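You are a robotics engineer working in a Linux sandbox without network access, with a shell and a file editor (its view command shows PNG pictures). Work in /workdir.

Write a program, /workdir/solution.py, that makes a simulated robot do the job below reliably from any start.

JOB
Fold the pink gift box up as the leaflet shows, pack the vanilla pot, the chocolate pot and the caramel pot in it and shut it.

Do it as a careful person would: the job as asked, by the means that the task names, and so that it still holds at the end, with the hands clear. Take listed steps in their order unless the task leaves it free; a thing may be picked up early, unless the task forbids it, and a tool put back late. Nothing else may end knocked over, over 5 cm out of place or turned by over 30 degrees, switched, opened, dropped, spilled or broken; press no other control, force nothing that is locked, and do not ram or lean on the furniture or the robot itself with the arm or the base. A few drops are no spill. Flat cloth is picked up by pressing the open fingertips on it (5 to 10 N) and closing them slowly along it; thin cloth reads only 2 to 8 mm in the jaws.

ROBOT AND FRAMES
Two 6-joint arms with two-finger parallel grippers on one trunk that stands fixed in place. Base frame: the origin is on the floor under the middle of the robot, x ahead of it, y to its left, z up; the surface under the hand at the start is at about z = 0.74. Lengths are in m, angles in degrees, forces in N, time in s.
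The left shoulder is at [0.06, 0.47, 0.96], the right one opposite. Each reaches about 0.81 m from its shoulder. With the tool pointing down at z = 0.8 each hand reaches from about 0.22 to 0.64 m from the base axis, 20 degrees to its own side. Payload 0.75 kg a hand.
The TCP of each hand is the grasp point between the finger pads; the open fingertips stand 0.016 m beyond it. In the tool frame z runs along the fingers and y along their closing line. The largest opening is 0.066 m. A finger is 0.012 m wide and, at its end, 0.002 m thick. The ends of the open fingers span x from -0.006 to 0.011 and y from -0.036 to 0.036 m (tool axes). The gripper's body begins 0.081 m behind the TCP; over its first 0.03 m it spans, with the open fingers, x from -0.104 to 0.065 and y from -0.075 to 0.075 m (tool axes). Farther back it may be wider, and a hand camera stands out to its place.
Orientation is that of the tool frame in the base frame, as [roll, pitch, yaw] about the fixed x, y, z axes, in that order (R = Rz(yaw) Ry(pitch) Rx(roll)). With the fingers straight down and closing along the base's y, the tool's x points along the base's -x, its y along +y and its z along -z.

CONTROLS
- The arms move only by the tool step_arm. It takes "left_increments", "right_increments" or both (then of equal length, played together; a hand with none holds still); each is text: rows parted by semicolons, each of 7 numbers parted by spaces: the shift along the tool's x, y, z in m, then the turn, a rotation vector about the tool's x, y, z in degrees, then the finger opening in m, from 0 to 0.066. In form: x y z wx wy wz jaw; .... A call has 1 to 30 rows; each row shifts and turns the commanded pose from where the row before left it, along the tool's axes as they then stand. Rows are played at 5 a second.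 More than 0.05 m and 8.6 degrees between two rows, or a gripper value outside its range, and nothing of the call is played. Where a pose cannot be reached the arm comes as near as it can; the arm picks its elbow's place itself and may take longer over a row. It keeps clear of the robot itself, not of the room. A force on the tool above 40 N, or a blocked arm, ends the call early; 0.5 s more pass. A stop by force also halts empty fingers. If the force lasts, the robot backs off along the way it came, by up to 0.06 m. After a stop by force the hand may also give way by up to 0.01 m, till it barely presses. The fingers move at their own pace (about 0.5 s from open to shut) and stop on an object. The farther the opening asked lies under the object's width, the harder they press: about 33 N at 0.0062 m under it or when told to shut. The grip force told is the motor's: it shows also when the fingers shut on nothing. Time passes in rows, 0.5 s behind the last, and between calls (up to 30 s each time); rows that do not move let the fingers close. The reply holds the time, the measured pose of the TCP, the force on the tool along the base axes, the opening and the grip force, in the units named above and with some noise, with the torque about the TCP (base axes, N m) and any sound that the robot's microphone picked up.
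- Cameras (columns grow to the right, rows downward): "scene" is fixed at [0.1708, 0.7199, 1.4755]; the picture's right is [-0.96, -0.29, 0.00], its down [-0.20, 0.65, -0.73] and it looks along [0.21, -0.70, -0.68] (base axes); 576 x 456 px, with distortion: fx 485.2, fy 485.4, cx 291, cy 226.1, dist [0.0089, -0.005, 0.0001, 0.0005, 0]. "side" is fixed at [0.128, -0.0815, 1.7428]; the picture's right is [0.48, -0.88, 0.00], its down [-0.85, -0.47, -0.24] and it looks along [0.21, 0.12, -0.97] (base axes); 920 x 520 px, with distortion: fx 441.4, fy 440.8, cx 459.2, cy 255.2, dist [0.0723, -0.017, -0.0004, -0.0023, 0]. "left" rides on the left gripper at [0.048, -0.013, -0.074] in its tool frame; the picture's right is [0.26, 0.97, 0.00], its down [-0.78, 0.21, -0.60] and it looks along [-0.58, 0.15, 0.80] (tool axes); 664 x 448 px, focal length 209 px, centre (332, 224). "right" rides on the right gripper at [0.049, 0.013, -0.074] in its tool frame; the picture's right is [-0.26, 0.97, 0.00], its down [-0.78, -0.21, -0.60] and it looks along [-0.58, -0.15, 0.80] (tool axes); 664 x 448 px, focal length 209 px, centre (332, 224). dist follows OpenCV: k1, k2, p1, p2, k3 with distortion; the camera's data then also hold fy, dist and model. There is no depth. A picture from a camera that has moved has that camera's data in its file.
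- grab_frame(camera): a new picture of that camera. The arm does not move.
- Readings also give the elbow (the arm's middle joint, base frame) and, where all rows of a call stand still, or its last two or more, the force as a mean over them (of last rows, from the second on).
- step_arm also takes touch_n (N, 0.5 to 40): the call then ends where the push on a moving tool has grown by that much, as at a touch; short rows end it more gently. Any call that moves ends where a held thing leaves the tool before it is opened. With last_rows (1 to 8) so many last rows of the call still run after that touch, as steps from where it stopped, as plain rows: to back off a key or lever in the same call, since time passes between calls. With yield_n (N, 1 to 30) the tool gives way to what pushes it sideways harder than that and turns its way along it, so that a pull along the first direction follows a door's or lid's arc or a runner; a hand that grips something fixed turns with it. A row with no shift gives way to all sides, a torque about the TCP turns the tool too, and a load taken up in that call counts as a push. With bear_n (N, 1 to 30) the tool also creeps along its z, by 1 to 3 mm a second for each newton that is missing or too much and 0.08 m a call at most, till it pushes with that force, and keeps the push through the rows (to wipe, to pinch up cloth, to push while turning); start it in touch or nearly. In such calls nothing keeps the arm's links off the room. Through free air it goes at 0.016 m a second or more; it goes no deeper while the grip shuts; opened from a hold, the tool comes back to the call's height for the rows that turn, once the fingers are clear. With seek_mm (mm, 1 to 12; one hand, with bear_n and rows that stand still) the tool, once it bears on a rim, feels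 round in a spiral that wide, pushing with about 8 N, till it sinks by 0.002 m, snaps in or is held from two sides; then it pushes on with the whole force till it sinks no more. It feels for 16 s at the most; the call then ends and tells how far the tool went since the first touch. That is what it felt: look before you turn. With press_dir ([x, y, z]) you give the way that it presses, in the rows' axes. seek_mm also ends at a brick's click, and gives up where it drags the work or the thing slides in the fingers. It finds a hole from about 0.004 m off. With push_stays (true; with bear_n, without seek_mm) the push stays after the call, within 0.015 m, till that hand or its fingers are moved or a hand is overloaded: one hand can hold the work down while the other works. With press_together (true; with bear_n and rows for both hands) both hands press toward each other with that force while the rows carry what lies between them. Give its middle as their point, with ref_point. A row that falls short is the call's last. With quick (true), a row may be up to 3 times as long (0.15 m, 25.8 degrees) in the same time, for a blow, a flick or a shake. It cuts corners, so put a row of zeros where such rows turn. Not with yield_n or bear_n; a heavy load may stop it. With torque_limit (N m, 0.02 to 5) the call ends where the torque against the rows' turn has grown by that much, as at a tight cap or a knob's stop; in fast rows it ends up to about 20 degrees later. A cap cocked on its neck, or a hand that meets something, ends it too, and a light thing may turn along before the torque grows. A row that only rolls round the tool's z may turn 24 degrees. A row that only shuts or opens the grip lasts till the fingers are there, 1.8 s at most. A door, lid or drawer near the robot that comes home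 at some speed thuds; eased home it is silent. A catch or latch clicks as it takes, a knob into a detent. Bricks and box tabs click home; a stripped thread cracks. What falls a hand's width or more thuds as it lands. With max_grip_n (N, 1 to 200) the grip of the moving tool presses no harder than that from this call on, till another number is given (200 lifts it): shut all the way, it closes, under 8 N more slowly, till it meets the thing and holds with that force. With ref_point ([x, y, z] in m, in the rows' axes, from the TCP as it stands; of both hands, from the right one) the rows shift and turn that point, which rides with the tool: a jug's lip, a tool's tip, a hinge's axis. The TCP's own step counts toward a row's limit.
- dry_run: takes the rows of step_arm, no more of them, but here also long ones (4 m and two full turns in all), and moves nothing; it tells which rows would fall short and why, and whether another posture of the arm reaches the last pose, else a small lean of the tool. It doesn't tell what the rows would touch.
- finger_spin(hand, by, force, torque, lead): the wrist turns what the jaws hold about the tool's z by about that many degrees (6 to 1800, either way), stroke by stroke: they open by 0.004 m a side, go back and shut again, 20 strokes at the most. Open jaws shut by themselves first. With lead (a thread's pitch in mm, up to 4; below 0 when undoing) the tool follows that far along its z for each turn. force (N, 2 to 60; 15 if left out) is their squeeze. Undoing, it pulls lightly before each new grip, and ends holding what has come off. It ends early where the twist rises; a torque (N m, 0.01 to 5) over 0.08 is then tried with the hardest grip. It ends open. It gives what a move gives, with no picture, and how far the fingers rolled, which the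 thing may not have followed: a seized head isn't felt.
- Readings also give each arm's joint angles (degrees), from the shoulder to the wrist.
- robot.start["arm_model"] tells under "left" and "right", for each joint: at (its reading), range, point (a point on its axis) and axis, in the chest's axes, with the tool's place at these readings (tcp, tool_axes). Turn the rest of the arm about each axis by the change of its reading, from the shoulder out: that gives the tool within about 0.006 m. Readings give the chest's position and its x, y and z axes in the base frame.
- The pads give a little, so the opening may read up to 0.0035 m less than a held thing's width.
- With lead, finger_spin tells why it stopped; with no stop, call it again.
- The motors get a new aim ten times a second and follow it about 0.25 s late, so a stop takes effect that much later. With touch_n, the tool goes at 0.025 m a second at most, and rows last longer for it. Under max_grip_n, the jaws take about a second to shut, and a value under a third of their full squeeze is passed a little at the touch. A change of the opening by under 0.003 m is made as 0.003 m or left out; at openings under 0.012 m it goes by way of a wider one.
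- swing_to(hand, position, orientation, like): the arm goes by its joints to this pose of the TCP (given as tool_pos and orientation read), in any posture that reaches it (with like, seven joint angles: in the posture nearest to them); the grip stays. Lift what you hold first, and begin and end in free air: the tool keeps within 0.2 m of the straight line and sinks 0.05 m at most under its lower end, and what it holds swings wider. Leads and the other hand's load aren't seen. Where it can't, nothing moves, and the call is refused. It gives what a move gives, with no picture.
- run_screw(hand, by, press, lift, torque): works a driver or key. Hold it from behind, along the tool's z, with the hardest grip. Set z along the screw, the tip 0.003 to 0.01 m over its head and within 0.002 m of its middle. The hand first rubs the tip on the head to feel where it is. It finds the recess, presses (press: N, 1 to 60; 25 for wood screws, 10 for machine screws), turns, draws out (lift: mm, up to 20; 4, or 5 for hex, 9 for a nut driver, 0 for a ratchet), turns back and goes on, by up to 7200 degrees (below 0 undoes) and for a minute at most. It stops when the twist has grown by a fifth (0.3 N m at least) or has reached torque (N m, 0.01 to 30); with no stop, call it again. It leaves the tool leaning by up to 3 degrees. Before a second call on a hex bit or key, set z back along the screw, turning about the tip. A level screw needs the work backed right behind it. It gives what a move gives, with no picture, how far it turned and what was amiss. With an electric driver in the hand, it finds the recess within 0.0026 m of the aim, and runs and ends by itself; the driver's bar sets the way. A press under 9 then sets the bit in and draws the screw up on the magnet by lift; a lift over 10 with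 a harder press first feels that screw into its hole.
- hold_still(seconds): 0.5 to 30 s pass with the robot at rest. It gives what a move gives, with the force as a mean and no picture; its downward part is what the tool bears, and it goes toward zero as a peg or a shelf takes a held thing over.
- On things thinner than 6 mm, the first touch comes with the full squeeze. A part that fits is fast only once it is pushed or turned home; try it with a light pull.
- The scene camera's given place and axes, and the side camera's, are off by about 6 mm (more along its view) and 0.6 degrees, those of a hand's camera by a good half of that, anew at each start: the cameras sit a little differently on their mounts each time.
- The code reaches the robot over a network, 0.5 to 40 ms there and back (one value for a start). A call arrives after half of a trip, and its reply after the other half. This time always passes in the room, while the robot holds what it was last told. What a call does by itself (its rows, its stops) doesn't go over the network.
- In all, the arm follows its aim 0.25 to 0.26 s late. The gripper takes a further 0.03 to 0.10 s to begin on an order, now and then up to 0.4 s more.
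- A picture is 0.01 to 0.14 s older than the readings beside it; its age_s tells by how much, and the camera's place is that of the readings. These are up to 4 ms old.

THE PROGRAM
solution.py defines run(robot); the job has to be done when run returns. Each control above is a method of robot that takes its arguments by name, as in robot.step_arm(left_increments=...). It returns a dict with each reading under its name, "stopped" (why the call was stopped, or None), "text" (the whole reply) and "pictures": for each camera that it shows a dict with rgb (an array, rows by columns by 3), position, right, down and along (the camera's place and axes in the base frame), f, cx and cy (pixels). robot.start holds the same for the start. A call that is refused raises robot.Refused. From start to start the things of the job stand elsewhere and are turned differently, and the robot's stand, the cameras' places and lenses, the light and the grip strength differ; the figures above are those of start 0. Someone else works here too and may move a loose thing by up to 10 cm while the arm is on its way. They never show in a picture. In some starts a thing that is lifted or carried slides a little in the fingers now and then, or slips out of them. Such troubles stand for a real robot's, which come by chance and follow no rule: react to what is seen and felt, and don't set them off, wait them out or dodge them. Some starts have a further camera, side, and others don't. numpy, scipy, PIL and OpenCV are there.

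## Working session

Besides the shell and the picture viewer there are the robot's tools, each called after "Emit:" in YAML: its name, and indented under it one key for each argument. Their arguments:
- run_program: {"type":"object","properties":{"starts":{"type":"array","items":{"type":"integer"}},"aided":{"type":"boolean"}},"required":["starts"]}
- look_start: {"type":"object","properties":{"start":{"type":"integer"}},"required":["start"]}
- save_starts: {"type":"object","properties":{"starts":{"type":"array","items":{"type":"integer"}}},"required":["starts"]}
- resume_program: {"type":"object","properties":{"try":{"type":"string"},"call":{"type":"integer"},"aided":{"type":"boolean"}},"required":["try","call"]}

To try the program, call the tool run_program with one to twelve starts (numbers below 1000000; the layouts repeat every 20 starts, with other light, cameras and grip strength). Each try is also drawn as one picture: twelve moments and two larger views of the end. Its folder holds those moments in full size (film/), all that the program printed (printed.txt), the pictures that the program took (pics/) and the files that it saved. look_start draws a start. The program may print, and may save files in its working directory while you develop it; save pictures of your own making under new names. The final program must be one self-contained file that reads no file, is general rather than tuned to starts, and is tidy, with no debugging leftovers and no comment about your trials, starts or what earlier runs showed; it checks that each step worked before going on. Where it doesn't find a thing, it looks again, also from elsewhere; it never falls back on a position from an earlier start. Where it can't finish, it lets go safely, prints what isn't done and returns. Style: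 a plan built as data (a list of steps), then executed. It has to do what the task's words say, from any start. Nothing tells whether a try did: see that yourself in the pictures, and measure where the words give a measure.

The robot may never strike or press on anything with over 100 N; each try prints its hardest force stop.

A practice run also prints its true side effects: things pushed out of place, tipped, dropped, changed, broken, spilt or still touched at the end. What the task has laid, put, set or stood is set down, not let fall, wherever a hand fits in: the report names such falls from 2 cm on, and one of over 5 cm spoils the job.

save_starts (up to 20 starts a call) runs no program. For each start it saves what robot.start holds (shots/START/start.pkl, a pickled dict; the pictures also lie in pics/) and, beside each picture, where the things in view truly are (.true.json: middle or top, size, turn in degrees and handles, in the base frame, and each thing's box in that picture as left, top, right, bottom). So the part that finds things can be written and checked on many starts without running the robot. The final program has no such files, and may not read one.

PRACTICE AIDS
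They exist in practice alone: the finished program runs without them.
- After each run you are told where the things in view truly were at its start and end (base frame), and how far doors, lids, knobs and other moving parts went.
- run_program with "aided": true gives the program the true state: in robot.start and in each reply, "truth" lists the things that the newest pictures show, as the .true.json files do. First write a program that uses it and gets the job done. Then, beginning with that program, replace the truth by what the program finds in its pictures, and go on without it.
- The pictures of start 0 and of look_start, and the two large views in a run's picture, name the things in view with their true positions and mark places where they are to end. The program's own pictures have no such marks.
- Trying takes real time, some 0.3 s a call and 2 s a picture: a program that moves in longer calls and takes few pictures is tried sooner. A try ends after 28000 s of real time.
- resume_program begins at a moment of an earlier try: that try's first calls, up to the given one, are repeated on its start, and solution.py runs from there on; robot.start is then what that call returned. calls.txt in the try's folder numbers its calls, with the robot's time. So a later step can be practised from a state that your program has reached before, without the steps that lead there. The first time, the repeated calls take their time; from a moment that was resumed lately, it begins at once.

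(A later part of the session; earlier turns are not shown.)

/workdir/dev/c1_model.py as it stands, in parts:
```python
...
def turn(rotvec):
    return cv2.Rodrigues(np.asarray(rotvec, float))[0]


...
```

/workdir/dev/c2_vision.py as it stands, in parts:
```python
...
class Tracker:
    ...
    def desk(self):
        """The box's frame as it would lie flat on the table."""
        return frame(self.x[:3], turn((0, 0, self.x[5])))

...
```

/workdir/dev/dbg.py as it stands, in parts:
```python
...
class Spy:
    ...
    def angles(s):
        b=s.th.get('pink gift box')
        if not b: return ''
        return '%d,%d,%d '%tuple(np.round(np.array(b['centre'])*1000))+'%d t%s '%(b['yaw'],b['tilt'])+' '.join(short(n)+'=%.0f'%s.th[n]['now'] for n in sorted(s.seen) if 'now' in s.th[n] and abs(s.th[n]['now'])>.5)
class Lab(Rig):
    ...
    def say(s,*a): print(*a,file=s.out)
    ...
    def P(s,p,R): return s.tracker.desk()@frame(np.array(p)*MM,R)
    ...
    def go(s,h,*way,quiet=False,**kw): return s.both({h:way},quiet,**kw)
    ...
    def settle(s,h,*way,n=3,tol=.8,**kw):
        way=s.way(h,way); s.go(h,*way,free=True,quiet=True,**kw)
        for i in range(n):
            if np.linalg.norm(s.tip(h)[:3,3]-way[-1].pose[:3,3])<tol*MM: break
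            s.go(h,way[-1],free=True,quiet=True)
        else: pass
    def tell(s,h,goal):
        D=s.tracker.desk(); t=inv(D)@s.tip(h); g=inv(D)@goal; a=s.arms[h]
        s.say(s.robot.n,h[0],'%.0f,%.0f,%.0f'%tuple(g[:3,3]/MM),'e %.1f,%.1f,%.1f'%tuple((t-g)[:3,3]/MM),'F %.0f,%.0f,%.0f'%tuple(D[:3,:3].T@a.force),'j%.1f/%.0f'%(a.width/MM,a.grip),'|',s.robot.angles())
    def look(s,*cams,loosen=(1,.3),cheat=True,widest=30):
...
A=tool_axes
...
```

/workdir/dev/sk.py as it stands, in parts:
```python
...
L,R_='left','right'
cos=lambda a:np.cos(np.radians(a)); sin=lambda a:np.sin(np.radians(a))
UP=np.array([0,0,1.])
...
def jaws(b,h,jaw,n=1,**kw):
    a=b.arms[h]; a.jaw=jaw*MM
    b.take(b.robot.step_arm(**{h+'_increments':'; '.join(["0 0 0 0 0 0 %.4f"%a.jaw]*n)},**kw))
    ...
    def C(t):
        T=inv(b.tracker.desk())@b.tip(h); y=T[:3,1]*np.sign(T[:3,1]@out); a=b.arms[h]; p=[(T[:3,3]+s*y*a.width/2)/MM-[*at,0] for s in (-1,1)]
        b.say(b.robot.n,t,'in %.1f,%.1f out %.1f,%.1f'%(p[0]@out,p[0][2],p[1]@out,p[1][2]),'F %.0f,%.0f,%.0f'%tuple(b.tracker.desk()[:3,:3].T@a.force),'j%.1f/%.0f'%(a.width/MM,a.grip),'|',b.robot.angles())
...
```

```bash
cd /workdir; cat dev/c3_arm.py dev/dbg.py
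```

```text
from c2_vision import *
from collections import namedtuple


# ---------------------------------------------------------------- moving

# A waypoint: the true pose of the fingertips' middle, the opening, and the force (N) to push with.
Spot = namedtuple("Spot", "pose jaw push", defaults=(None, np.zeros(3)))
JOINT_STIFFNESS = np.array([75, 240, 300, 50, 140, 10])


def tool_axes(yaw=0.0, lean_u=0.0, lean_v=0.0):
    """Tool axes in the box frame. At yaw 0 the jaws close along u with the camera in front;
    the leans (degrees) tip the gripper's body toward +u and +v."""
    return turn(np.radians([-lean_v, lean_u, 0.0])) @ turn((0, 0, np.radians(yaw + 90))) @ np.diag([-1.0, 1, -1])


def between(a, b, share):
    return frame(a[:3, 3] + share * (b[:3, 3] - a[:3, 3]), a[:3, :3] @ turn(share * turn_of(inv(a) @ b)))


def distance(a, b, step, swing):
    """How many steps of that length (m) and swing (degrees) lie between two poses."""
    return max(np.linalg.norm(a[:3, 3] - b[:3, 3]) / step, np.degrees(np.linalg.norm(turn_of(inv(a) @ b))) / swing)


class Arm:
    """One arm: its readings, and commands that lead it by as much as its joints' friction holds it back."""

    def __init__(self, hand, chain, start):
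        self.hand, self.chain, self.lag = hand, chain, np.zeros(6)
        self.read(start)
        self.command, self.jaw, self.push, self.aim = self.pose, self.width, np.zeros(3), self.joints

    def read(self, reply):
        hand = self.hand
        axes = Rotation.from_euler("xyz", reply[hand + "_orientation"], degrees=True).as_matrix()
        self.pose = frame(reply[hand + "_tool_pos"], axes)
        self.joints = self.chain.solve(self.pose, np.radians(reply[hand + "_joint angles"])[Chain.JOINTS])[0]
        self.width, self.grip = reply[hand + "_gripper_width"], reply[hand + "_grasp_force"]
        self.force = np.array(reply[hand + "_wrist_force"])

    def dead_band(self, joints):
        """Least and greatest lead of the command at which each joint stays at rest."""
        tool, points, axes = self.chain.forward(joints)
        masses = [(0.35 * points[1] + 0.65 * points[2], 0.9, 2), ((points[2] + points[3]) / 2, 0.32, 3),
                  ((points[3] + points[4]) / 2, 0.41, 4), ((points[4] + points[5]) / 2, 0.12, 5),
                  (apply(tool, (-0.02, 0, -0.105)), 0.95, 6)]
        shoulder, elbow = (sum(m * np.cross(c - points[j], (0, 0, -9.81)) @ axes[j] for c, m, k in masses if j < k)
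                           for j in (1, 2))
        low = [-0.12, 0.53 - 0.21 * shoulder, -1.95 + 0.37 * elbow, -0.2, -0.25, -0.22]
        high = [0.12, 0.78 - 0.05 * shoulder, -1.1 + 0.41 * elbow, 0.2, 0.25, 0.22]
        return np.radians(low) + self.lag, np.radians(high) + self.lag

    def give(self, joints, push):
        """How far the joints yield when the fingertips push with that force."""
        tool, points, axes = self.chain.forward(joints)
        return np.cross(axes, (tool @ TIP)[:3, 3] - points) @ push / JOINT_STIFFNESS

    def origin(self):
        """Where the next move begins: a pushing arm goes on from its aim, a free one from where it is."""
        return self.aim if self.push.any() else self.joints

    def rows(self, path, before):
        """Text rows for a path of (joint angles, jaw, push) that begins at the given joint angles."""
        before = before + self.give(before, self.push)
        lead = self.chain.solve(self.command, before)[0] - before
        rows = []
        for self.aim, self.jaw, self.push in path:
            give = self.give(self.aim, self.push)
            joints = self.aim + give
            low, high = self.dead_band(joints)
            lead = np.clip(np.clip(lead, low, high) + 6 * (joints - before) + 0.4 * give, low, high)
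            pose = self.chain.forward(joints + lead)[0]
            pose = between(self.command, pose, 1 / max(1, distance(self.command, pose, 0.048, 8.4)))
            step = inv(self.command) @ pose
            rows.append(" ".join("%.6f" % n for n in (*step[:3, 3], *np.degrees(turn_of(step)), self.jaw)))
            self.command, before = pose, joints
        return "; ".join(rows)

    def learn(self):
        """After a free move: what is left of the error is the joints' sag in this posture."""
        if np.abs(self.aim - self.joints).max() < np.radians(1.5):
            self.lag = np.clip(self.lag + 0.7 * (self.aim - self.joints), -0.015, 0.015)


class Rig:
    """The robot, moved in terms of where its fingertips truly are."""

    def __init__(self, robot):
        self.robot, start = robot, robot.start
        chest = frame(start["chest position"], np.transpose(start["chest axes"]))
        self.chains = {h: Chain(start["arm_model"][h], chest) for h in HANDS}
        self.arms = {h: Arm(h, self.chains[h], start) for h in HANDS}
        self.tracker = Tracker(self.chains)
        self.fixed = [name for name in ("scene", "side") if name in start["pictures"]]
        self.reply = start

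    def picture(self, camera, reply=None):
        data = (reply or self.robot.grab_frame(camera=camera))["pictures"][camera]
        return Picture(camera, data, {h: a.joints for h, a in self.arms.items()},
                       {h: a.width for h, a in self.arms.items()})

    def tip(self, hand):
        """True pose of the point midway between the fingertips."""
        return self.tracker.tool(hand, self.arms[hand].joints) @ TIP

    def joints_for(self, hand, tip, near):
        tracker = self.tracker
        offsets = tracker.x[tracker.OFFSETS[hand]]
        joints, miss = self.chains[hand].solve(tip @ inv(TIP) @ inv(nudge(tracker.x[tracker.PLAY[hand]])), near + offsets)
        return joints - offsets, miss

    def spread_out(self, hand, way, step, swing):
        """Joint angles, opening and push, row by row, through the waypoints."""
        arm, path = self.arms[hand], []
        joints = arm.origin()
        here = Spot(self.tracker.tool(hand, joints) @ TIP, arm.jaw, arm.push)
        for spot in way:
            spot = spot._replace(jaw=here.jaw if spot.jaw is None else spot.jaw)
            count = int(max(distance(here.pose, spot.pose, step, swing), np.linalg.norm(spot.push - here.push) / 6)) + 1
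            for share in np.arange(1, count + 1) / count:
                joints, miss = self.joints_for(hand, between(here.pose, spot.pose, share), joints)
                self.worst_miss = max(self.worst_miss, miss)
                path.append((joints, spot.jaw, here.push + share * (spot.push - here.push)))
            here = spot
        return path

    def move(self, ways, step=25 * MM, swing=5.5, free=False, **options):
        """Play the hands' waypoints together. False if the robot stopped on the way."""
        self.worst_miss = 0
        paths = {hand: self.spread_out(hand, way, step, swing) for hand, way in ways.items()}
        count = max(len(path) for path in paths.values())
        for path in paths.values():
            path += path[-1:] * (count - len(path))
        for first in range(0, count, 30):
            rows = {}
            for hand, path in paths.items():
                arm = self.arms[hand]
                rows[hand + "_increments"] = arm.rows(path[first:first + 30], arm.aim if first else arm.origin())
            self.take(self.robot.step_arm(**rows, **options))
            if self.reply["stopped"]:
                for arm in self.arms.values():
                    arm.command, arm.push = arm.pose, np.zeros(3)
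                return False
        if free:
            for hand in ways:
                self.arms[hand].learn()
        return True

    def take(self, reply):
        self.reply = reply
        for arm in self.arms.values():
            arm.read(reply)
import pickle,sys,os,glob,time
from c3_arm import *
np.set_printoptions(suppress=True,linewidth=220,precision=1)
def tname(n): return n.replace('pink gift box ','').replace(' flap','').replace('wall top','top').replace('lid wing','wing').replace(' wall','')
def short(n): return {'front':'F','back':'B','lid':'L','tuck':'T'}.get(n) or ''.join(w[0] for w in n.split())
def overlay(tr,p,k=1):
    im=np.clip((p.rgb[...,::-1]/255.)**.8*255,0,255).astype(np.uint8).copy()
    if not hasattr(p,'clear'): p.clear=tr.clear_view(p)
    e=cv2.Canny((p.clear*255).astype(np.uint8),50,100)>0; im[e]=(0,160,255)
    point,pixel,across,panel,on=tr.rims_in_view(p)
    for q,o in zip(pixel,on): cv2.circle(im,tuple(int(round(a*16)) for a in q),12,(255,255,0) if o else (0,255,0),-1,cv2.LINE_AA,4)
    return cv2.rotate(im,cv2.ROTATE_180) if p.camera in HANDS else im
class Spy:
    """Wraps the robot: counts calls, keeps the truth."""
    def __init__(s,robot): s.r=robot; s.start=robot.start; s.Refused=robot.Refused; s.n=0; s.th={}; s.seen=[]; s.note(robot.start)
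    def note(s,r):
        if 'truth' in r: s.seen=[]
        for t in r.get('truth',[]): n=tname(t['name']); s.th[n]=t; s.seen.append(n)
    def __getattr__(s,k):
        f=getattr(s.r,k)
        def g(**kw): r=f(**kw); s.n+=1; s.note(r); return r
        return g
    def angles(s):
        b=s.th.get('pink gift box')
        if not b: return ''
        return '%d,%d,%d '%tuple(np.round(np.array(b['centre'])*1000))+'%d t%s '%(b['yaw'],b['tilt'])+' '.join(short(n)+'=%.0f'%s.th[n]['now'] for n in sorted(s.seen) if 'now' in s.th[n] and abs(s.th[n]['now'])>.5)
class Lab(Rig):
    def __init__(s,robot,resume=None):
        s.out=open('out.txt','w',buffering=1); s.states={}; spy=Spy(robot)
        if resume:
            s.states=pickle.load(open(glob.glob(f'/workdir/runs/{resume[0]}*/states.pkl')[0],'rb'))
            st,th=pickle.loads(s.states[resume[1]]); s.__dict__.update(st); s.robot=spy; spy.n=resume[1]; spy.th={**th,**spy.th}; s.reply=robot.start
        else:
            Rig.__init__(s,spy); tr=s.tracker; b=spy.th['pink gift box']
            tr.reset([0,1,5],[.002,.002,.02],[*b['centre'][:2],np.radians(b['yaw'])])
            ps=[s.picture(c,spy.start) for c in HANDS]
            for p in ps: tr.seat_camera(p)
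            tr.update(ps+[s.picture(c,spy.start) for c in s.fixed],45)
    def say(s,*a): print(*a,file=s.out)
    def mark(s,txt=''):
        s.states[s.robot.n]=pickle.dumps(({k:v for k,v in s.__dict__.items() if k not in('robot','out','states','reply')},s.robot.th)); pickle.dump(s.states,open('states.pkl','wb')); s.say('MARK',s.robot.n,txt)
    def P(s,p,R): return s.tracker.desk()@frame(np.array(p)*MM,R)
    def way(s,h,way):
        return [w if isinstance(w,Spot) else Spot(s.P(w[0],w[1]),None if len(w)<3 or w[2] is None else w[2]*MM,s.F(w[3] if len(w)>3 else 0)) for w in way]
    def F(s,f): return s.tracker.desk()[:3,:3]@(np.array([0,0,-f],float) if np.isscalar(f) else np.array(f,float))
    def go(s,h,*way,quiet=False,**kw): return s.both({h:way},quiet,**kw)
    def both(s,ways,quiet=False,**kw):
        W={h:s.way(h,w) for h,w in ways.items()}; ok=s.move(W,**kw)
        if not ok: s.say('STOP',s.reply['stopped'][:110])
        if s.worst_miss>.001: s.say('MISS',s.worst_miss)
        snd=[l for l in s.reply['text'].split('\n') if any(w in l for w in('click','thud','sound','heard'))]
        if snd: s.say(snd)
        if not quiet:
            for h in W: s.tell(h,W[h][-1][0])
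        return ok
    def settle(s,h,*way,n=3,tol=.8,**kw):
        way=s.way(h,way); s.go(h,*way,free=True,quiet=True,**kw)
        for i in range(n):
            if np.linalg.norm(s.tip(h)[:3,3]-way[-1].pose[:3,3])<tol*MM: break
            s.go(h,way[-1],free=True,quiet=True)
        else: pass
    def tell(s,h,goal):
        D=s.tracker.desk(); t=inv(D)@s.tip(h); g=inv(D)@goal; a=s.arms[h]
        s.say(s.robot.n,h[0],'%.0f,%.0f,%.0f'%tuple(g[:3,3]/MM),'e %.1f,%.1f,%.1f'%tuple((t-g)[:3,3]/MM),'F %.0f,%.0f,%.0f'%tuple(D[:3,:3].T@a.force),'j%.1f/%.0f'%(a.width/MM,a.grip),'|',s.robot.angles())
    def look(s,*cams,loosen=(1,.3),cheat=True,widest=30):
        tr=s.tracker; ps=[s.picture(c) for c in cams]; tr.loosen(*loosen)
        if cheat:
            for n in s.robot.seen:
                if n in INDEX: tr.expect(n,s.robot.th[n]['now'],1)
            for n in INDEX:
                if n!='floor' and n not in s.robot.seen: i=5+INDEX[n]; tr.cov[i,i]+=np.radians(2)**2
            b=s.robot.th['pink gift box']
            if np.hypot(*(tr.x[:2]-b['centre'][:2]))>.004 or abs(np.degrees(tr.x[5])-b['yaw'])>1.5: tr.reset([0,1,5],[.002,.002,.02],[*b['centre'][:2],np.radians(b['yaw'])])
        for p in ps:
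            if p.camera in HANDS and p.jaws[p.camera]>.06 and tr.cov[tr.MOUNT[p.camera][2],tr.MOUNT[p.camera][2]]>.0004**2: tr.seat_camera(p)
        tr.update(ps,widest)
        for p in ps: cv2.imwrite('ov_%03d_%s.png'%(s.robot.n,p.camera),overlay(tr,p))
        s.say('look',s.robot.n,*[(p.camera+' %d/%d'%(p.found[1].sum(),len(p.found[1]))) for p in ps if hasattr(p,'found')],'box %.1f,%.1f,%.1f'%tuple(tr.x[:3]/MM),np.degrees(tr.x[5]).round(1),*['%.1f,%.1f,%.1f'%tuple((inv(tr.desk())@s.tip(h))[:3,3]/MM) for h in cams if h in HANDS],'|',s.robot.angles())
A=tool_axes
from scipy.spatial import ConvexHull
def aim(back,camera):
    z=-unit(back); x=unit(np.array(camera,float)-z*np.dot(camera,z)); return np.c_[x,np.cross(z,x),z]
def _grid(p):
    lo,hi=p.outline.min(0),p.outline.max(0); g=np.array([(a,b,CARD/2) for a in np.arange(lo[0],hi[0],.005) for b in np.arange(lo[1],hi[1],.005)])
    g=g[(g@p.outward.T<=(p.outline*p.outward).sum(1)).all(1)]
    return np.vstack([g,RIM_POINT[RIM_PANEL==INDEX[p.name]],p.outline])
GRID=[_grid(p) for p in PANELS]
def parts(jaw):
    j=(0,jaw/2,0)
    return dict(zip(['f-','f+','c-','c+','rail','d405','body','cam'],[(part+j)*(1,s,1) for part in (FINGER,CARRIAGE) for s in (-1,1)]+BODY))
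def clearance(tip,jaw,angles,lim=4,skip=('f-','f+')):
    """tip pose in the desk frame; angles dict. Returns close pairs in mm."""
    P=panel_poses(np.eye(4),np.radians([angles.get(p.name,0) for p in PANELS[1:]])); T=tip@inv(TIP); out=[]
    for n,pts in parts(jaw).items():
        E=ConvexHull(pts).equations; z=apply(T,pts)[:,2].min()/MM
        if z<lim+3 and (n not in skip or z<-1.5): out.append('%s/table %.0f'%(n,z))
        for p,g,pose in zip(PANELS,GRID,P):
            d=(apply(inv(T)@pose,g)@E[:,:3].T+E[:,3]).max(1).min()/MM-.75
            if d<(lim if n not in skip else 1): out.append('%s/%s %.0f'%(n,short(p.name) if p.name!='floor' else 'fl',d))
    return out
```

```bash
cd /workdir; cat dev/sk.py; cat solution.py; cat dev/last.sh
```

```text
from dbg import *
L,R_='left','right'
cos=lambda a:np.cos(np.radians(a)); sin=lambda a:np.sin(np.radians(a))
UP=np.array([0,0,1.])
def drag(b,x=.343,y=.155,yaw=-90,f=7):
    P={L:([-185,15,0],A(0,0,5)),R_:([185,15,0],A(0,15,10))}
    up=lambda h,w,j=0,f=0:(np.add(P[h][0],(0,0,w)),P[h][1],j,f)
    b.both({h:[up(h,100,66)] for h in P},free=True,quiet=True)
    b.look(L,R_)
    b.both({h:[up(h,15)] for h in P},free=True,quiet=True)
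    b.both({h:[up(h,12)] for h in P},free=True,quiet=True)
    b.both({h:[up(h,1.5),up(h,1.5,0,f)] for h in P},step=.006)
    tr=b.tracker; D=tr.desk(); G=frame((x,y,D[2,3]),turn((0,0,np.radians(yaw))))
    loc={h:inv(D)@b.tip(h) for h in P}
    n=int(distance(D,G,.005,1.5))+1
    def push(h): return unit((G@loc[h]-D@loc[h])[:3,3])*.7*f-UP*f
    b.both({h:[Spot(between(D,G,k/n)@loc[h],0,push(h)) for k in range(0,n+1)]+[Spot(G@loc[h],0,-UP*f)] for h in P})
    a,c=b.tip(L)[:3,3],b.tip(R_)[:3,3]; d=c-a; m=(a+c)/2; yaw=np.arctan2(d[1],d[0]); m=m-turn((0,0,yaw))@(0,.015,0)
    tr.reset([0,1,5],[.003,.003,.03],[m[0],m[1],yaw]); b.say('guess',m*1000,np.degrees(yaw))
    b.both({h:[up(h,1.5),up(h,15),up(h,100,66)] for h in P},quiet=True)
    b.look(L,R_)
def hold(b,h,at,R,f=15):
    b.go(h,([*at,70],R,0),([*at,15],R,0),free=True,quiet=True)
    b.go(h,([*at,1.5],R,0),([*at,1.5],R,0,f),step=.006)
def finger(at,out,yaw,o,z,lean=5,W=66,f=0,lean2=0):
    """the outer finger's inner tip corner at o out from `at`, z up"""
    out=np.array([*out,0.]); y=out*cos(lean)-UP*sin(lean)
    return (np.array([*at,0.])+o*out+z*UP-y*W/2,A(yaw,lean*out[0]+lean2*abs(out[1]),lean*out[1]+lean2*abs(out[0])),W,f)
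def pry(b,h,at,out,yaw,ell,th,N=3,lean=4,lean2=0,W=66,gap=4):
    o3=np.array([*out,0.]); S=lambda o,z,f=0:finger(at,out,yaw,o,z,lean,W,f,lean2)
    b.settle(h,S(ell+gap,50)); b.look(h,loosen=(2,1))
    b.settle(h,S(ell+gap,8))
    b.go(h,S(ell+gap,.2),S(ell+gap,.2,3),step=.004)
    b.go(h,S(ell,.2,-UP*2-o3*(N+2)),S(ell,.2,-UP*1-o3*(N+1)),step=.002)
    for t0 in range(0,th,15):
        b.go(h,*[S(ell*cos(t),.2+ell*sin(t),-N*(o3*cos(t)+UP*sin(t))+1*(UP*cos(t)-o3*sin(t))) for t in range(t0+3,t0+16,3)])
    return S
def stay(b,h,F,jaw=None,n=1,**kw):
    """command = measured + mid band + give(F)"""
    a=b.arms[h]; lo,hi=a.dead_band(a.joints); q=a.joints+(lo+hi)/2+a.give(a.joints,b.F(F))
    pose=a.chain.forward(q)[0]; st=inv(a.command)@pose; a.command=pose; a.aim=a.joints; a.push=np.zeros(3)
    if jaw is not None: a.jaw=jaw*MM
    rows=[" ".join("%.6f"%x for x in (*st[:3,3],*np.degrees(turn_of(st)),a.jaw))]+["0 0 0 0 0 0 %.4f"%a.jaw]*(n-1)
    b.take(b.robot.step_arm(**{h+'_increments':'; '.join(rows)},**kw))
def corner(b,h,at,out,txt=''):
    out=np.array([*out,0.]); T=inv(b.tracker.desk())@b.tip(h); y=T[:3,1]*np.sign(T[:3,1]@out); a=b.arms[h]
    p=(T[:3,3]+y*a.width/2)/MM-[*at,0]
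    b.say(b.robot.n,txt,'o %.1f z %.1f lean %.1f'%(p@out,p[2],-np.degrees(y[2])),'F %.0f,%.0f,%.0f'%tuple(b.tracker.desk()[:3,:3].T@a.force),'j%.1f/%.0f'%(a.width/MM,a.grip),'|',b.robot.angles())
    return p@out,p[2]
def pry2(b,h,at,out,yaw,ell,th,grip=2,lean=3.5,lean2=0,W=66,gap=3.5):
    o3=np.array([*out,0.]); S=lambda o,z,f=0:finger(at,out,yaw,o,z,lean,W,f,lean2); C=lambda t:corner(b,h,at,out,t)
    b.settle(h,S(ell+gap,50)); b.look(h,loosen=(2,1))
    b.settle(h,S(ell+gap,8))
    b.go(h,S(ell+gap,0),S(ell+gap,0,8),step=.004,quiet=True); C('press')
    for f in (0,-2,-4): stay(b,h,f); C('rest %d'%f)
    stay(b,h,0,jaw=20,n=4,max_grip_n=grip); o,z=C('close')
    stay(b,h,0,n=2); C('wait')
    T=b.tip(h); D=b.tracker.desk()
    for t0 in range(0,th,15):
        b.go(h,*[Spot(frame(D[:3,:3]@(o3*(cos(t)-1)+UP*sin(t))*ell*MM)@T,None,b.F(-2*o3)) for t in range(t0+3,t0+16,3)],quiet=True); C('arc')
    T=b.tip(h); b.go(h,Spot(T,.066),Spot(frame(D[:3,:3]@(o3*5+UP*10)*MM)@T),Spot(frame(D[:3,:3]@(o3*10+UP*70)*MM)@T),quiet=True); C('off')
def jaws(b,h,jaw,n=1,**kw):
    a=b.arms[h]; a.jaw=jaw*MM
    b.take(b.robot.step_arm(**{h+'_increments':'; '.join(["0 0 0 0 0 0 %.4f"%a.jaw]*n)},**kw))
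def pry3(b,h,at,out,yaw,ell,th,P=6,grip=200,lean=2.5,lean2=0,W=66,gap=3.5,ws=(58,52,46)):
    o3=np.array([*out,0.]); S=lambda o,z,f=0:finger(at,out,yaw,o,z,lean,W,f,lean2); C=lambda t:corner(b,h,at,out,t)
    b.settle(h,S(ell+gap,50)); b.look(h,loosen=(2,1))
    b.settle(h,S(ell+gap,8))
    b.go(h,S(ell+gap,0),S(ell+gap,0,8),step=.004,quiet=True); o,z=C('press')
    b.go(h,S(ell+gap,z,P),quiet=True); C('P')
    for w in ws: jaws(b,h,w,max_grip_n=grip); C('close')
    a=b.arms[h]; T=b.tip(h); D=b.tracker.desk()
    k=(b.tracker.tool(h,a.aim)@TIP)[:3,3]-T[:3,3]; k[2]=0; T=frame(k)@T
    for t0 in range(0,th,15):
        b.go(h,*[Spot(frame(D[:3,:3]@(o3*(cos(t)-1)+UP*sin(t))*ell*MM)@T,None,b.F(-.1*o3)) for t in range(t0+3,t0+16,3)],quiet=True); C('arc')
    T=b.tip(h); b.go(h,Spot(T,.066),Spot(frame(D[:3,:3]@(o3*5+UP*10)*MM)@T),Spot(frame(D[:3,:3]@(o3*10+UP*70)*MM)@T),quiet=True); C('off')
def pry4(b,h,at,out,yaw,ell,th,P=6,grip=6,lean=5,lean2=0,W=66,gap=3.5,Wc=26):
    o3=np.array([*out,0.]); S=lambda o,z,f=0:finger(at,out,yaw,o,z,lean,W,f,lean2); C=lambda t:corner(b,h,at,out,t)
    b.settle(h,S(ell+gap,50)); b.look(h,loosen=(2,1))
    b.settle(h,S(ell+gap,8))
    b.go(h,S(ell+gap,0),S(ell+gap,0,P),step=.004,quiet=True); o,z=C('press')
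    jaws(b,h,Wc,n=8,max_grip_n=grip); C('close')
    jaws(b,h,Wc,n=3); C('close')
    a=b.arms[h]; D=b.tracker.desk(); T=b.tracker.tool(h,a.aim)@TIP
    for t0 in range(0,th,15):
        b.go(h,*[Spot(frame(D[:3,:3]@(o3*(cos(t)-1)+UP*sin(t))*ell*MM)@T,None,b.F(-.1*o3)) for t in range(t0+3,t0+16,3)],quiet=True); C('arc')
    T=b.tip(h); b.go(h,Spot(T,.066),Spot(frame(D[:3,:3]@(o3*5+UP*10)*MM)@T),Spot(frame(D[:3,:3]@(o3*10+UP*70)*MM)@T),quiet=True,max_grip_n=200); C('off')
def tangent(b,h,toward):
    """unit soft direction (desk frame) on the side of `toward`, and its cosine"""
    r=b.tip(h)[:3,3]-b.chains[h].points[0]; t=b.tracker.desk()[:3,:3].T@unit(np.cross(UP,r)); c=t@toward
    return t*np.sign(c),abs(c)
def pry5(b,h,at,out,yaw,arc,P=4,N=3,lean=3,lean2=0,roll=0,W=66,gap=2.5,look=True):
    """at: the point of the edge; arc: list of (shift vector mm) of the edge"""
    o3=np.array([*out,0.]); C=lambda t:corner(b,h,at,out,t)
    def S(d,f=0,r=0):
        p,R,w,f=finger(at,out,yaw,0,0,lean,W,f,lean2); c=np.array([*at,0.]); Q=turn(o3*np.radians(r))
        return (c+Q@(p-c)+d,Q@R,w,f)
    if look: b.settle(h,S(o3*gap+UP*40),n=1); b.look(h,loosen=(1,.5))
    b.settle(h,S(o3*gap+UP*8),n=2)
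    b.go(h,S(o3*gap),S(o3*gap-UP,P),step=.004,quiet=True); o,z=C('press')
    t,c=tangent(b,h,-o3); Ft=t*N/c; d0=o3*gap+t*gap/c
    way=[S(d0-UP,Ft-UP*P),S(d0-UP,Ft-UP*P),S(d0-UP,Ft-UP*P*.66),S(d0-UP,Ft-UP*P*.33),S(d0-UP,Ft),S(d0,Ft),S(d0+UP,Ft),S(d0+UP*2,Ft)]
    way+=[S(d0+a,Ft,roll*min(1,(i+1)/3)) for i,a in enumerate(arc)]
    b.go(h,*way,quiet=True,swing=8.4); C('up')
    return S,d0
def arc(out,ell,ts): return [(np.array([*out,0.])*(cos(t)-1)+UP*sin(t))*ell for t in ts]
def stroke2(b,h,at,out,yaw,roll,grip=6,press=14,Wo=66,gap=2.5,a0=-1.3,lean2=0):
    """at: point of the free edge"""
    out=np.array([*out,0.]); heel=np.array([*at,1.5])+out*(gap-Wo-2)
    def S(W,a,lift=0,jaw=None,f=0,slip=0):
        y=out*cos(a)+UP*sin(a); Q=turn(np.cross(out,UP)*np.radians(a))
        return (heel+out*slip+y*(2+W/2)+lift*UP,Q@A(yaw,lean2*abs(out[1]),lean2*abs(out[0])),W if jaw is None else jaw,f)
    def C(t):
        T=inv(b.tracker.desk())@b.tip(h); y=T[:3,1]*np.sign(T[:3,1]@out); a=b.arms[h]; p=[(T[:3,3]+s*y*a.width/2)/MM-[*at,0] for s in (-1,1)]
        b.say(b.robot.n,t,'in %.1f,%.1f out %.1f,%.1f'%(p[0]@out,p[0][2],p[1]@out,p[1][2]),'F %.0f,%.0f,%.0f'%tuple(b.tracker.desk()[:3,:3].T@a.force),'j%.1f/%.0f'%(a.width/MM,a.grip),'|',b.robot.angles())
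    b.settle(h,S(Wo,a0,45,jaw=66),n=1); b.look(h,loosen=(3,1.5))
    b.settle(h,S(Wo,a0,8),n=2)
    b.go(h,S(Wo,a0,0),S(Wo,a0,-1.5,f=press),step=.004,quiet=True); C('press')
    jaws(b,h,Wo-22,n=4,max_grip_n=grip); C('pinch')
    W=b.arms[h].width/MM; sl=(Wo-W)/2
    if W>Wo-12:
        b.go(h,*[S(W,a,-1.5,jaw=Wo-22,f=press,slip=sl) for a in np.linspace(a0,roll,int(roll/2.5)+1)[1:]],quiet=True); C('roll')
    else: roll=a0
    b.go(h,S(W,roll,0,jaw=66,slip=sl),S(W,roll,4,jaw=66,slip=sl),S(W,roll,15,jaw=66,slip=sl+5),S(Wo,0,60,jaw=66),quiet=True,max_grip_n=200); C('off')
import sys; sys.path.insert(0,'/workdir/dev')
from sk import *
def run(robot):
    b=Lab(robot,('018',10))
    b.go(R_,([330,0,200],A(0,15,0)),quiet=True)
    stroke2(b,L,(-221,25),(-1,0),0,45)
    stroke2(b,L,(-151,73),(-1,0),0,27,Wo=60)
    stroke2(b,L,(221,25),(1,0),0,45)
    stroke2(b,L,(30,-106.8),(0,-1),90,35,grip=12,press=20); b.mark()
#!/bin/bash
cd /workdir; d=$(ls -d runs/* | tail -1); grep -v -E "^look|^MARK" $d/out.txt | grep -v -E "^[0-9]+ [lr] .* e .*QUIET" | cut -c1-${1:-150}; head -20 $d/printed.txt
```

```bash
cd /workdir; cat dev/c2_vision.py; cat dev/show.py dev/mont.py
```

```text
from c1_model import *


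# ---------------------------------------------------------------- seeing

class Picture:
    """One camera picture, with the arms' state at that moment."""

    def __init__(self, camera, data, joints, jaws):
        self.camera, self.rgb, self.joints, self.jaws = camera, data["rgb"], joints, jaws
        axes = Rotation.from_matrix(np.c_[data["right"], data["down"], data["along"]]).as_matrix()
        self.told = frame(data["position"], axes)
        self.focal = np.array([data["f"], data.get("fy", data["f"])])
        self.centre = np.array([data["cx"], data["cy"]]) - 0.5
        self.lens = data.get("dist", np.zeros(5))
        self.size = np.array(self.rgb.shape[1::-1])
        red, green, blue = cv2.split(np.log(cv2.GaussianBlur(self.rgb.astype(np.float32), (0, 0), 0.7) + 8))
        self.light = (red + green + blue) / 3
        self.hue = cv2.merge([red - green, blue - green])
        self.pink = self.pinkness()

    def pinkness(self):
        """0 to 1 for each pixel, scaled to the card's colour in this picture."""
        magenta, blue = self.hue.sum(2), self.hue[..., 1]
        sure = (magenta > 0.25) & (blue > 0.03) & (self.hue[..., 0] > 0.1) & (self.light > 4.2)
        level = np.median(magenta[sure]) if sure.sum() > 200 else 0.45
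        return np.clip((magenta + 0.1) / (0.85 * level + 0.1), 0, 1).astype(np.float32)

    def project(self, pose, points):
        local = apply(inv(pose), points)
        depth = local[..., 2]
        x, y = np.moveaxis(np.clip(local[..., :2] / np.maximum(depth, 1e-3)[..., None], -30, 30), -1, 0)
        k1, k2, p1, p2, _ = self.lens
        r2 = np.minimum(x * x + y * y, 2.5)
        gain = 1 + k1 * r2 + k2 * r2 * r2
        bent = np.stack([x * gain + 2 * p1 * x * y + p2 * (r2 + 2 * x * x),
                         y * gain + 2 * p2 * x * y + p1 * (r2 + 2 * y * y)], -1)
        return bent * self.focal + self.centre, depth

    def ray(self, pose, pixels):
        matrix = np.array([[self.focal[0], 0, self.centre[0]], [0, self.focal[1], self.centre[1]], [0, 0, 1]])
        flat = cv2.undistortPoints(np.array(pixels, float).reshape(-1, 1, 2), matrix, np.array(self.lens, float))
        return np.c_[flat[:, 0], np.ones(len(flat))] @ pose[:3, :3].T

    def fill(self, mask, pose, points, value=1):
        """Paint the convex hull of the points, cut off in front of the lens."""
        depth = apply(inv(pose), points)[:, 2] - 0.008
        ahead, behind = depth > 0, depth <= 0
        if ahead.any():
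            share = depth[ahead][:, None] / (depth[ahead][:, None] - depth[behind])
            cuts = points[ahead][:, None] + share[..., None] * (points[behind] - points[ahead][:, None])
            pixels = self.project(pose, np.vstack([points[ahead], cuts.reshape(-1, 3)]))[0]
            cv2.fillConvexPoly(mask, cv2.convexHull(np.round(pixels).astype(np.int32)), value)


def sample(image, pixels, outside=0.0):
    pixels = np.asarray(pixels, np.float32)
    shape = pixels.shape[:-1]
    pixels = pixels.reshape(shape[0], -1, 2)
    values = cv2.remap(image, pixels, None, cv2.INTER_LINEAR, borderMode=cv2.BORDER_CONSTANT, borderValue=outside)
    return values.reshape(shape + image.shape[2:])


def strongest(score, offsets, window):
    """Sub-pixel place and height of the best peak in each row, near ones preferred."""
    rows = np.arange(len(score))[:, None]
    near = np.exp(-0.5 * (offsets / (0.7 * window[:, None])) ** 2) * (np.abs(offsets) <= window[:, None])
    best = (score * near).argmax(1)[:, None]
    around = np.clip(best + np.arange(-3, 4), 0, len(offsets) - 1)
    peak = score[rows, around].max(1)
    weight = np.maximum(score[rows, around] - 0.5 * peak[:, None], 0) + 1e-9
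    return (weight * offsets[around]).sum(1) / weight.sum(1), peak


class Tracker:
    """One Gaussian estimate of the box's place and folds, the joints' offsets and the cameras' mounts."""
    BOX, FOLDS = np.arange(6), np.arange(6, 22)
    OFFSETS = {"left": np.arange(22, 28), "right": np.arange(28, 34)}
    PLAY = {"left": np.arange(34, 40), "right": np.arange(40, 46)}
    MOUNT = {name: np.arange(46, 52) + 6 * i for i, name in enumerate(("left", "right", "scene", "side"))}
    PLAY_SPREAD = np.r_[[0.6 * MM] * 3, np.radians([0.15] * 3)]

    def __init__(self, chains):
        self.chains, self.pots = chains, []
        self.x, spread = np.zeros(70), np.full(70, 1e-4)
        self.x[2], spread[2] = TABLE_Z, 1 * MM
        for hand in HANDS:
            spread[self.OFFSETS[hand]] = np.radians([0.9, 0.6, 0.9, 1.8, 2.0, 2.0])
            spread[self.PLAY[hand]] = self.PLAY_SPREAD
            spread[self.MOUNT[hand]] = np.r_[[3.5 * MM] * 3, np.radians([0.25] * 3)]
        for name in ("scene", "side"):
            spread[self.MOUNT[name]] = np.r_[5 * MM, 5 * MM, 12 * MM, np.radians([0.5] * 3)]
        self.cov = np.diag(spread ** 2)

    # ---- what is believed

    def box(self):
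        return frame(self.x[:3], turn((0, 0, self.x[5])) @ turn((self.x[3], self.x[4], 0)))

    def desk(self):
        """The box's frame as it would lie flat on the table."""
        return frame(self.x[:3], turn((0, 0, self.x[5])))

    def poses(self):
        return panel_poses(self.box(), self.x[self.FOLDS])

    def angle(self, name):
        return np.degrees(self.x[5 + INDEX[name]])

    def doubt(self, name):
        return np.degrees(np.sqrt(self.cov[5 + INDEX[name], 5 + INDEX[name]]))

    def tool(self, hand, joints):
        return self.chains[hand].forward(joints + self.x[self.OFFSETS[hand]])[0] @ nudge(self.x[self.PLAY[hand]])

    def eye(self, picture):
        name = picture.camera
        if name not in HANDS:
            return picture.told @ nudge(self.x[self.MOUNT[name]])
        mount = inv(self.chains[name].forward(picture.joints[name])[0]) @ picture.told
        return self.tool(name, picture.joints[name]) @ mount @ nudge(self.x[self.MOUNT[name]])

    # ---- changing the belief by hand

    def reset(self, indices, spread, values=None):
        self.cov[indices, :] = self.cov[:, indices] = 0
        self.cov[indices, indices] = np.square(spread)
        if values is not None:
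            self.x[indices] = values

    def expect(self, name, angle, spread):
        self.reset(5 + INDEX[name], np.radians(spread), np.radians(angle))

    def loosen(self, shift_mm, turn_deg):
        self.cov[[0, 1, 5], [0, 1, 5]] += np.square([shift_mm * MM, shift_mm * MM, np.radians(turn_deg)])

    # ---- measuring

    def clear_view(self, picture):
        """1 where neither an arm nor a pot can be in the picture."""
        eye, mask = self.eye(picture), np.zeros(picture.size[::-1], np.uint8)
        for hand in HANDS:
            tool, jaw = self.tool(hand, picture.joints[hand]), (0, picture.jaws[hand] / 2, 0)
            parts = [(part + jaw) * (1, s, 1) for part in (FINGER, CARRIAGE) for s in (-1, 1)]
            for part in parts + (BODY[:1] if hand == picture.camera else BODY):
                picture.fill(mask, eye, apply(tool, part))
            if hand != picture.camera:
                points = self.chains[hand].forward(picture.joints[hand] + self.x[self.OFFSETS[hand]])[1]
                cube = corners(*[(-0.033, 0.033)] * 3)
                for a, b in ((1, 2), (2, 4), (4, 5)):
                    picture.fill(mask, eye, np.vstack([points[a] + cube, points[b] + cube]))
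        for pot in self.pots:
            picture.fill(mask, eye, pot)
        return (1 - cv2.dilate(mask, np.ones((7, 7), np.uint8))).astype(np.float32)

    def rims_in_view(self, picture, only=None):
        """The visible border points: place, pixel, way across the edge, panel, and whether card lies behind."""
        eye, poses = self.eye(picture), self.poses()
        keep = np.ones(len(RIM_PANEL), bool) if only is None else only[RIM_PANEL]
        panel, joined, pose = RIM_PANEL[keep], RIM_JOINED[keep], poses[RIM_PANEL[keep]]
        point = np.einsum("nij,nj->ni", pose[:, :3, :3], RIM_POINT[keep]) + pose[:, :3, 3]
        out, normal = np.einsum("nij,nj->ni", pose[:, :3, :3], RIM_OUT[keep]), pose[:, :3, 2]
        sight = unit(eye[:3, 3] - point)
        facing = (sight * normal).sum(1)
        other = poses[joined][:, :3, 2]
        flat = (joined >= 0) & ((normal * other).sum(1) > np.cos(np.radians(25)))
        hollow = (joined >= 0) & (facing > 0) & ((sight * other).sum(1) > 0)
        hits = ray_hits(poses, eye[:3, 3], point - out * MM)
        hits[panel, np.arange(len(panel))] = np.inf
        point = point + np.sign(facing)[:, None] * normal * CARD / 2
        pixel, depth = picture.project(eye, point)
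        along = unit(picture.project(eye, point + np.cross(out, normal) * MM)[0] - pixel)
        across = np.c_[along[:, 1], -along[:, 0]]
        across *= np.sign(((picture.project(eye, point + out * MM)[0] - pixel) * across).sum(1))[:, None]
        seen = (~flat & ~hollow & (hits.min(0) > 1) & (np.abs(facing) > 0.05) & (depth > 0.02)
                & (np.abs(pixel - picture.size / 2) < picture.size / 2 - 3).all(1))
        point, pixel, across, panel, depth = (a[seen] for a in (point, pixel, across, panel, depth))
        if not seen.any():
            return point, pixel, across, panel, np.zeros(0, bool)
        beyond = eye[:3, 3] + picture.ray(eye, pixel + 3 * across) * depth[:, None]
        return point, pixel, across, panel, np.isfinite(ray_hits(poses, eye[:3, 3], beyond).min(0))

    @staticmethod
    def edge_scores(picture, clear, pixel, across, on_card, offsets):
        """How much each place along each search line looks like a border of the card."""
        step = offsets[1] - offsets[0]
        gap = int(round(2.5 / step))
        wide = offsets[0] + step * (np.arange(len(offsets) + gap) - gap / 2)
        line = pixel[:, None] + wide[None, :, None] * across[:, None]
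        side = np.c_[across[:, 1], -across[:, 0]][:, None] * 1.5
        pink, light = (sum(sample(image, line + k * side) for k in (-1, 0, 1)) / 3
                       for image in (picture.pink, picture.light))
        free = sample(clear, line) > 0.99
        usable = free[:, gap:] & free[:, :-gap]
        colour = np.maximum(pink[:, :-gap] - pink[:, gap:], 0)
        shade = np.abs(light[:, :-gap] - light[:, gap:]) * (pink[:, :-gap] > 0.55)
        return np.where(on_card[:, None], np.tanh(shade * 5), colour) * usable, usable

    @staticmethod
    def leverage(picture, eye, point, across):
        """Rows that turn a twist of the point into its shift in pixels across the edge."""
        pixel = picture.project(eye, point)[0]
        slope = np.stack([((picture.project(eye, point + d * 1e-5)[0] - pixel) * across).sum(1) / 1e-5
                          for d in np.eye(3)], 1)
        return np.c_[np.cross(point, slope), slope]

    def box_rows(self, picture, point, across, panel):
        name, eye, poses = picture.camera, self.eye(picture), self.poses()
        lever = self.leverage(picture, eye, point, across)
        rows = np.zeros((len(point), len(self.x)))
        rows[:, :3] = lever[:, 3:]
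        rows[:, 3:6] = lever @ twists_of(self.desk())[3:].T
        for i, fold in enumerate(PANELS[1:], 1):
            axis = poses[i][:3, :3] @ fold.axis
            rows[:, 5 + i] = lever @ np.r_[axis, np.cross(apply(poses[i], fold.pivot), axis)] * CARRIES[i, panel]
        rows[:, self.MOUNT[name]] = -lever @ twists_of(eye).T
        if name in HANDS:
            tool, points, axes = self.chains[name].forward(picture.joints[name] + self.x[self.OFFSETS[name]])
            rows[:, self.OFFSETS[name]] = -lever @ np.c_[axes, np.cross(points, axes)].T
            rows[:, self.PLAY[name]] = -lever @ twists_of(tool).T
        return rows

    def window(self, rows, cov, widest):
        return np.clip(2.5 * np.sqrt(((rows @ cov) * rows).sum(1)), 3, widest)

    def measure_box(self, picture, cov, widest):
        point, pixel, across, panel, on_card = self.rims_in_view(picture)
        if not len(point):
            return np.zeros((0, len(self.x))), np.zeros(0), np.zeros(0), np.zeros(0)
        rows = self.box_rows(picture, point, across, panel)
        window = self.window(rows, cov, widest)
        offsets = np.arange(-np.ceil(window.max()), np.ceil(window.max()) + 0.1, 0.5)
        score, usable = self.edge_scores(picture, picture.clear, pixel, across, on_card, offsets)
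        shift, peak = strongest(score, offsets, window)
        open_view = usable[:, len(offsets) // 2]
        weight = (peak > 0.25) * np.where(on_card, 0.5, 1.0) * np.minimum(peak * 2, 1)
        picture.found = (panel[open_view], ((weight > 0) & (np.abs(shift) < 2))[open_view], pixel[open_view])
        return rows, shift, weight, window

    def measure_fingers(self, picture, cov, widest):
        """The fingers' own edges tell how the hand's camera sits on its mount."""
        hand = picture.camera
        eye, tool = self.eye(picture), self.tool(hand, picture.joints[hand])
        share = np.linspace(0, 1, 10)[:, None]
        jaw = np.array([0, picture.jaws[hand] / 2, 0])
        parts = [(((a + share * (b - a)) + jaw) * (1, s, 1), np.tile((b - a) * (1, s, 1), (10, 1)),
                  np.tile((jaw + (2 * MM, 4 * MM, -8 * MM)) * (1, s, 1), (10, 1)))
                 for a, b in FINGER_EDGES for s in (-1, 1)]
        point, along, core = (np.vstack(column) for column in zip(*parts))
        pixel = picture.project(eye, apply(tool, point))[0]
        along = unit(picture.project(eye, apply(tool, point + along * 0.01))[0] - pixel)
        across = np.c_[along[:, 1], -along[:, 0]]
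        across *= np.sign(((pixel - picture.project(eye, apply(tool, core))[0]) * across).sum(1))[:, None]
        rows = np.zeros((len(point), len(self.x)))
        rows[:, self.MOUNT[hand]] = -self.leverage(picture, eye, apply(tool, point), across) @ twists_of(eye).T
        window = self.window(rows, cov, widest)
        offsets = np.arange(-np.ceil(window.max()), np.ceil(window.max()) + 0.1, 0.5)
        red = cv2.GaussianBlur(picture.rgb[..., 0].astype(np.float32), (0, 0), 0.6)
        inner, outer = (sample(red, pixel[:, None] + (offsets + d)[None, :, None] * across[:, None]) for d in (-1, 1))
        shift, peak = strongest(np.maximum(outer - inner, 0), offsets, window)
        return rows, shift, (peak > 25) * 2.0, window

    def fit(self, pictures, measure, widths):
        """Iterated, outlier-proof update of the belief from the edges that measure finds."""
        prior, cov = self.x.copy(), self.cov.copy()
        scale = np.sqrt(np.diag(cov))
        known = inv(cov / np.outer(scale, scale))
        for widest in widths:
            rows, shift, weight, window = (np.concatenate(c) for c in zip(*(measure(p, cov, widest) for p in pictures)))
            rows, change = rows * scale, np.zeros(len(scale))
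            for tightness in (1.0, 0.7, 0.45, 0.3, 0.3, 0.3):
                slack = np.maximum(window * tightness, 0.8)
                trust = weight / (1 + ((shift - rows @ change) / slack) ** 2) ** 2 / (4 * slack ** 2)
                total = known + rows.T @ (rows * trust[:, None])
                change = np.linalg.solve(total, rows.T @ (trust * shift) - known @ ((self.x - prior) / scale))
            self.x = self.x + change * scale
        self.cov = inv(total) * np.outer(scale, scale)
        self.cov = (self.cov + self.cov.T) / 2

    def seat_camera(self, picture):
        self.fit([picture], self.measure_fingers, (20, 10, 5, 3, 3))

    def update(self, pictures, widest=30):
        for picture in pictures:
            if picture.camera in HANDS:
                self.reset(self.PLAY[picture.camera], self.PLAY_SPREAD, 0)
            picture.clear = self.clear_view(picture)
        widths = [w for w in (45, 45, 30, 30, 20, 20, 12, 12, 7, 5, 3, 3, 3) if w <= widest]
        self.fit(pictures, self.measure_box, widths)
import sys,glob,cv2,numpy as np,os
sys.path.insert(0,'/workdir/dev')
from mont import mont
# usage: show.py [run|last] cols width idx...
a=sys.argv[1:]; run=sorted(glob.glob('/workdir/runs/*'))[-1] if a[0]=='last' else '/workdir/runs/'+a[0]
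fs=sorted(f for f in glob.glob(run+'/pics/*.png') if not os.path.basename(f).startswith('000'))
if len(a)>3:
    if a[3].isalpha(): fs=[f for f in fs if a[3] in f]; a=a[:3]+a[4:]
if len(a)>3: fs=[fs[int(i)] for i in a[3:]]
ims=[]
for f in fs:
    i=cv2.imread(f)
    if 'left' in f or 'right' in f: i=cv2.rotate(i,cv2.ROTATE_180)
    i=np.clip((i/255.)**.8*255,0,255).astype(np.uint8)
    cv2.putText(i,os.path.basename(f)[:-4],(5,20),0,.6,(0,255,0),2); ims.append(i)
cv2.imwrite('/workdir/dev/t.png',mont(ims,int(a[1]),int(a[2]))); print(run,len(fs))
import cv2, numpy as np, sys
def mont(ims, cols, w=None):
    if w: ims=[cv2.resize(i,(w,int(i.shape[0]*w/i.shape[1])),interpolation=cv2.INTER_AREA if w<i.shape[1] else cv2.INTER_CUBIC) for i in ims]
    H=max(i.shape[0] for i in ims); W=max(i.shape[1] for i in ims)
    rows=(len(ims)+cols-1)//cols
    M=np.zeros((rows*H,cols*W,3),np.uint8)
    for k,i in enumerate(ims):
        r,c=divmod(k,cols); M[r*H:r*H+i.shape[0],c*W:c*W+i.shape[1]]=i
    return M
```

View /workdir/start0/pics/000_scene.png

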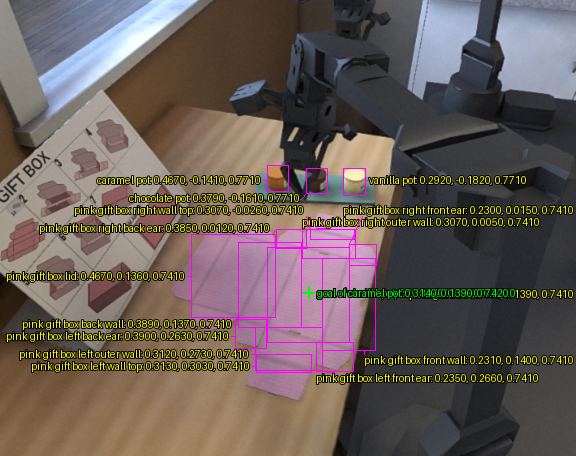

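View /workdir/start0/pics/000_side.png

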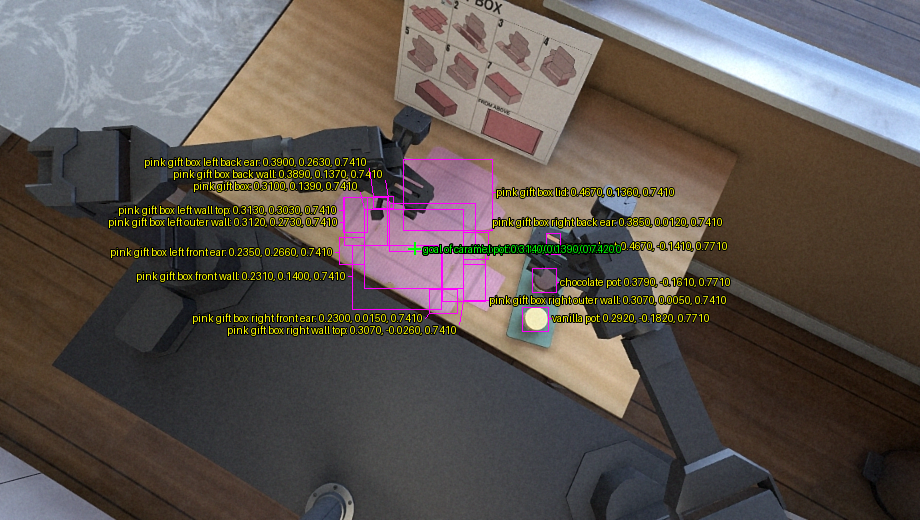

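```bash
cd /workdir; cat >> dev/sk.py <<'EOF'
def tips(b,h,at,out,t):
    T=inv(b.tracker.desk())@b.tip(h); y=T[:3,1]*np.sign(T[:3,1]@out); a=b.arms[h]; p=[(T[:3,3]+s*y*a.width/2)/MM-[*at,0] for s in (-1,1)]
    b.say(b.robot.n,t,'in %.1f,%.1f out %.1f,%.1f'%(p[0]@out,p[0][2],p[1]@out,p[1][2]),'F %.0f,%.0f,%.0f'%tuple(b.tracker.desk()[:3,:3].T@a.force),'j%.1f/%.0f'%(a.width/MM,a.grip),'|',b.robot.angles())
    return p
def stroke3(b,h,at,out,yaw,roll,grip=8,press=14,Wo=66,gap=2.5,a0=-1.3,part=15):
    out=np.array([*out,0.]); heel=np.array([*at,1.5])+out*(gap-Wo-2); C=lambda t:tips(b,h,at,out,t)
    def S(W,a,lift=0,jaw=None,f=0,slip=0):
        y=out*cos(a)+UP*sin(a); Q=turn(np.cross(out,UP)*np.radians(a))
        return (heel+out*slip+y*(2+W/2)+lift*UP,Q@A(yaw),W if jaw is None else jaw,f)
    b.settle(h,S(Wo,a0,45,jaw=66),n=1); b.look(h,loosen=(3,1.5))
    b.settle(h,S(Wo,a0,8),n=2)
    b.go(h,S(Wo,a0,0),S(Wo,a0,-1.5,f=press),step=.004,quiet=True); C('press')
    jaws(b,h,Wo-22,n=4,max_grip_n=grip); C('pinch')
    W=b.arms[h].width/MM; sl=(Wo-W)/2
    for a in np.arange(0,roll,part):
        b.go(h,*[S(W,t,-1.5,jaw=Wo-22,f=press,slip=sl) for t in np.arange(a+2.5,a+part+.1,2.5)],quiet=True,bear_n=press); C('roll')
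        if a==0: b.say(b.reply['text'][:420].replace('\n',' ; '))
    b.go(h,S(W,roll,-1.5,jaw=66,slip=sl,f=press),S(W,roll,0,jaw=66,slip=sl),S(W,roll,4,jaw=66,slip=sl),S(W,roll,15,jaw=66,slip=sl+5),S(Wo,0,60,jaw=66),quiet=True,max_grip_n=200); C('off')
    b.tell(h,b.P(*S(Wo,0,60)[:2]))
EOF
cat > solution.py <<'EOF'
import sys; sys.path.insert(0,'/workdir/dev')
from sk import *
def run(robot):
    b=Lab(robot,('018',10))
    b.go(R_,([330,0,200],A(0,15,0)),quiet=True)
    stroke3(b,L,(-221,25),(-1,0),0,45)
    stroke3(b,L,(-146.8,169),(-1,0),0,45)
EOF
```

```text
(no output)
```

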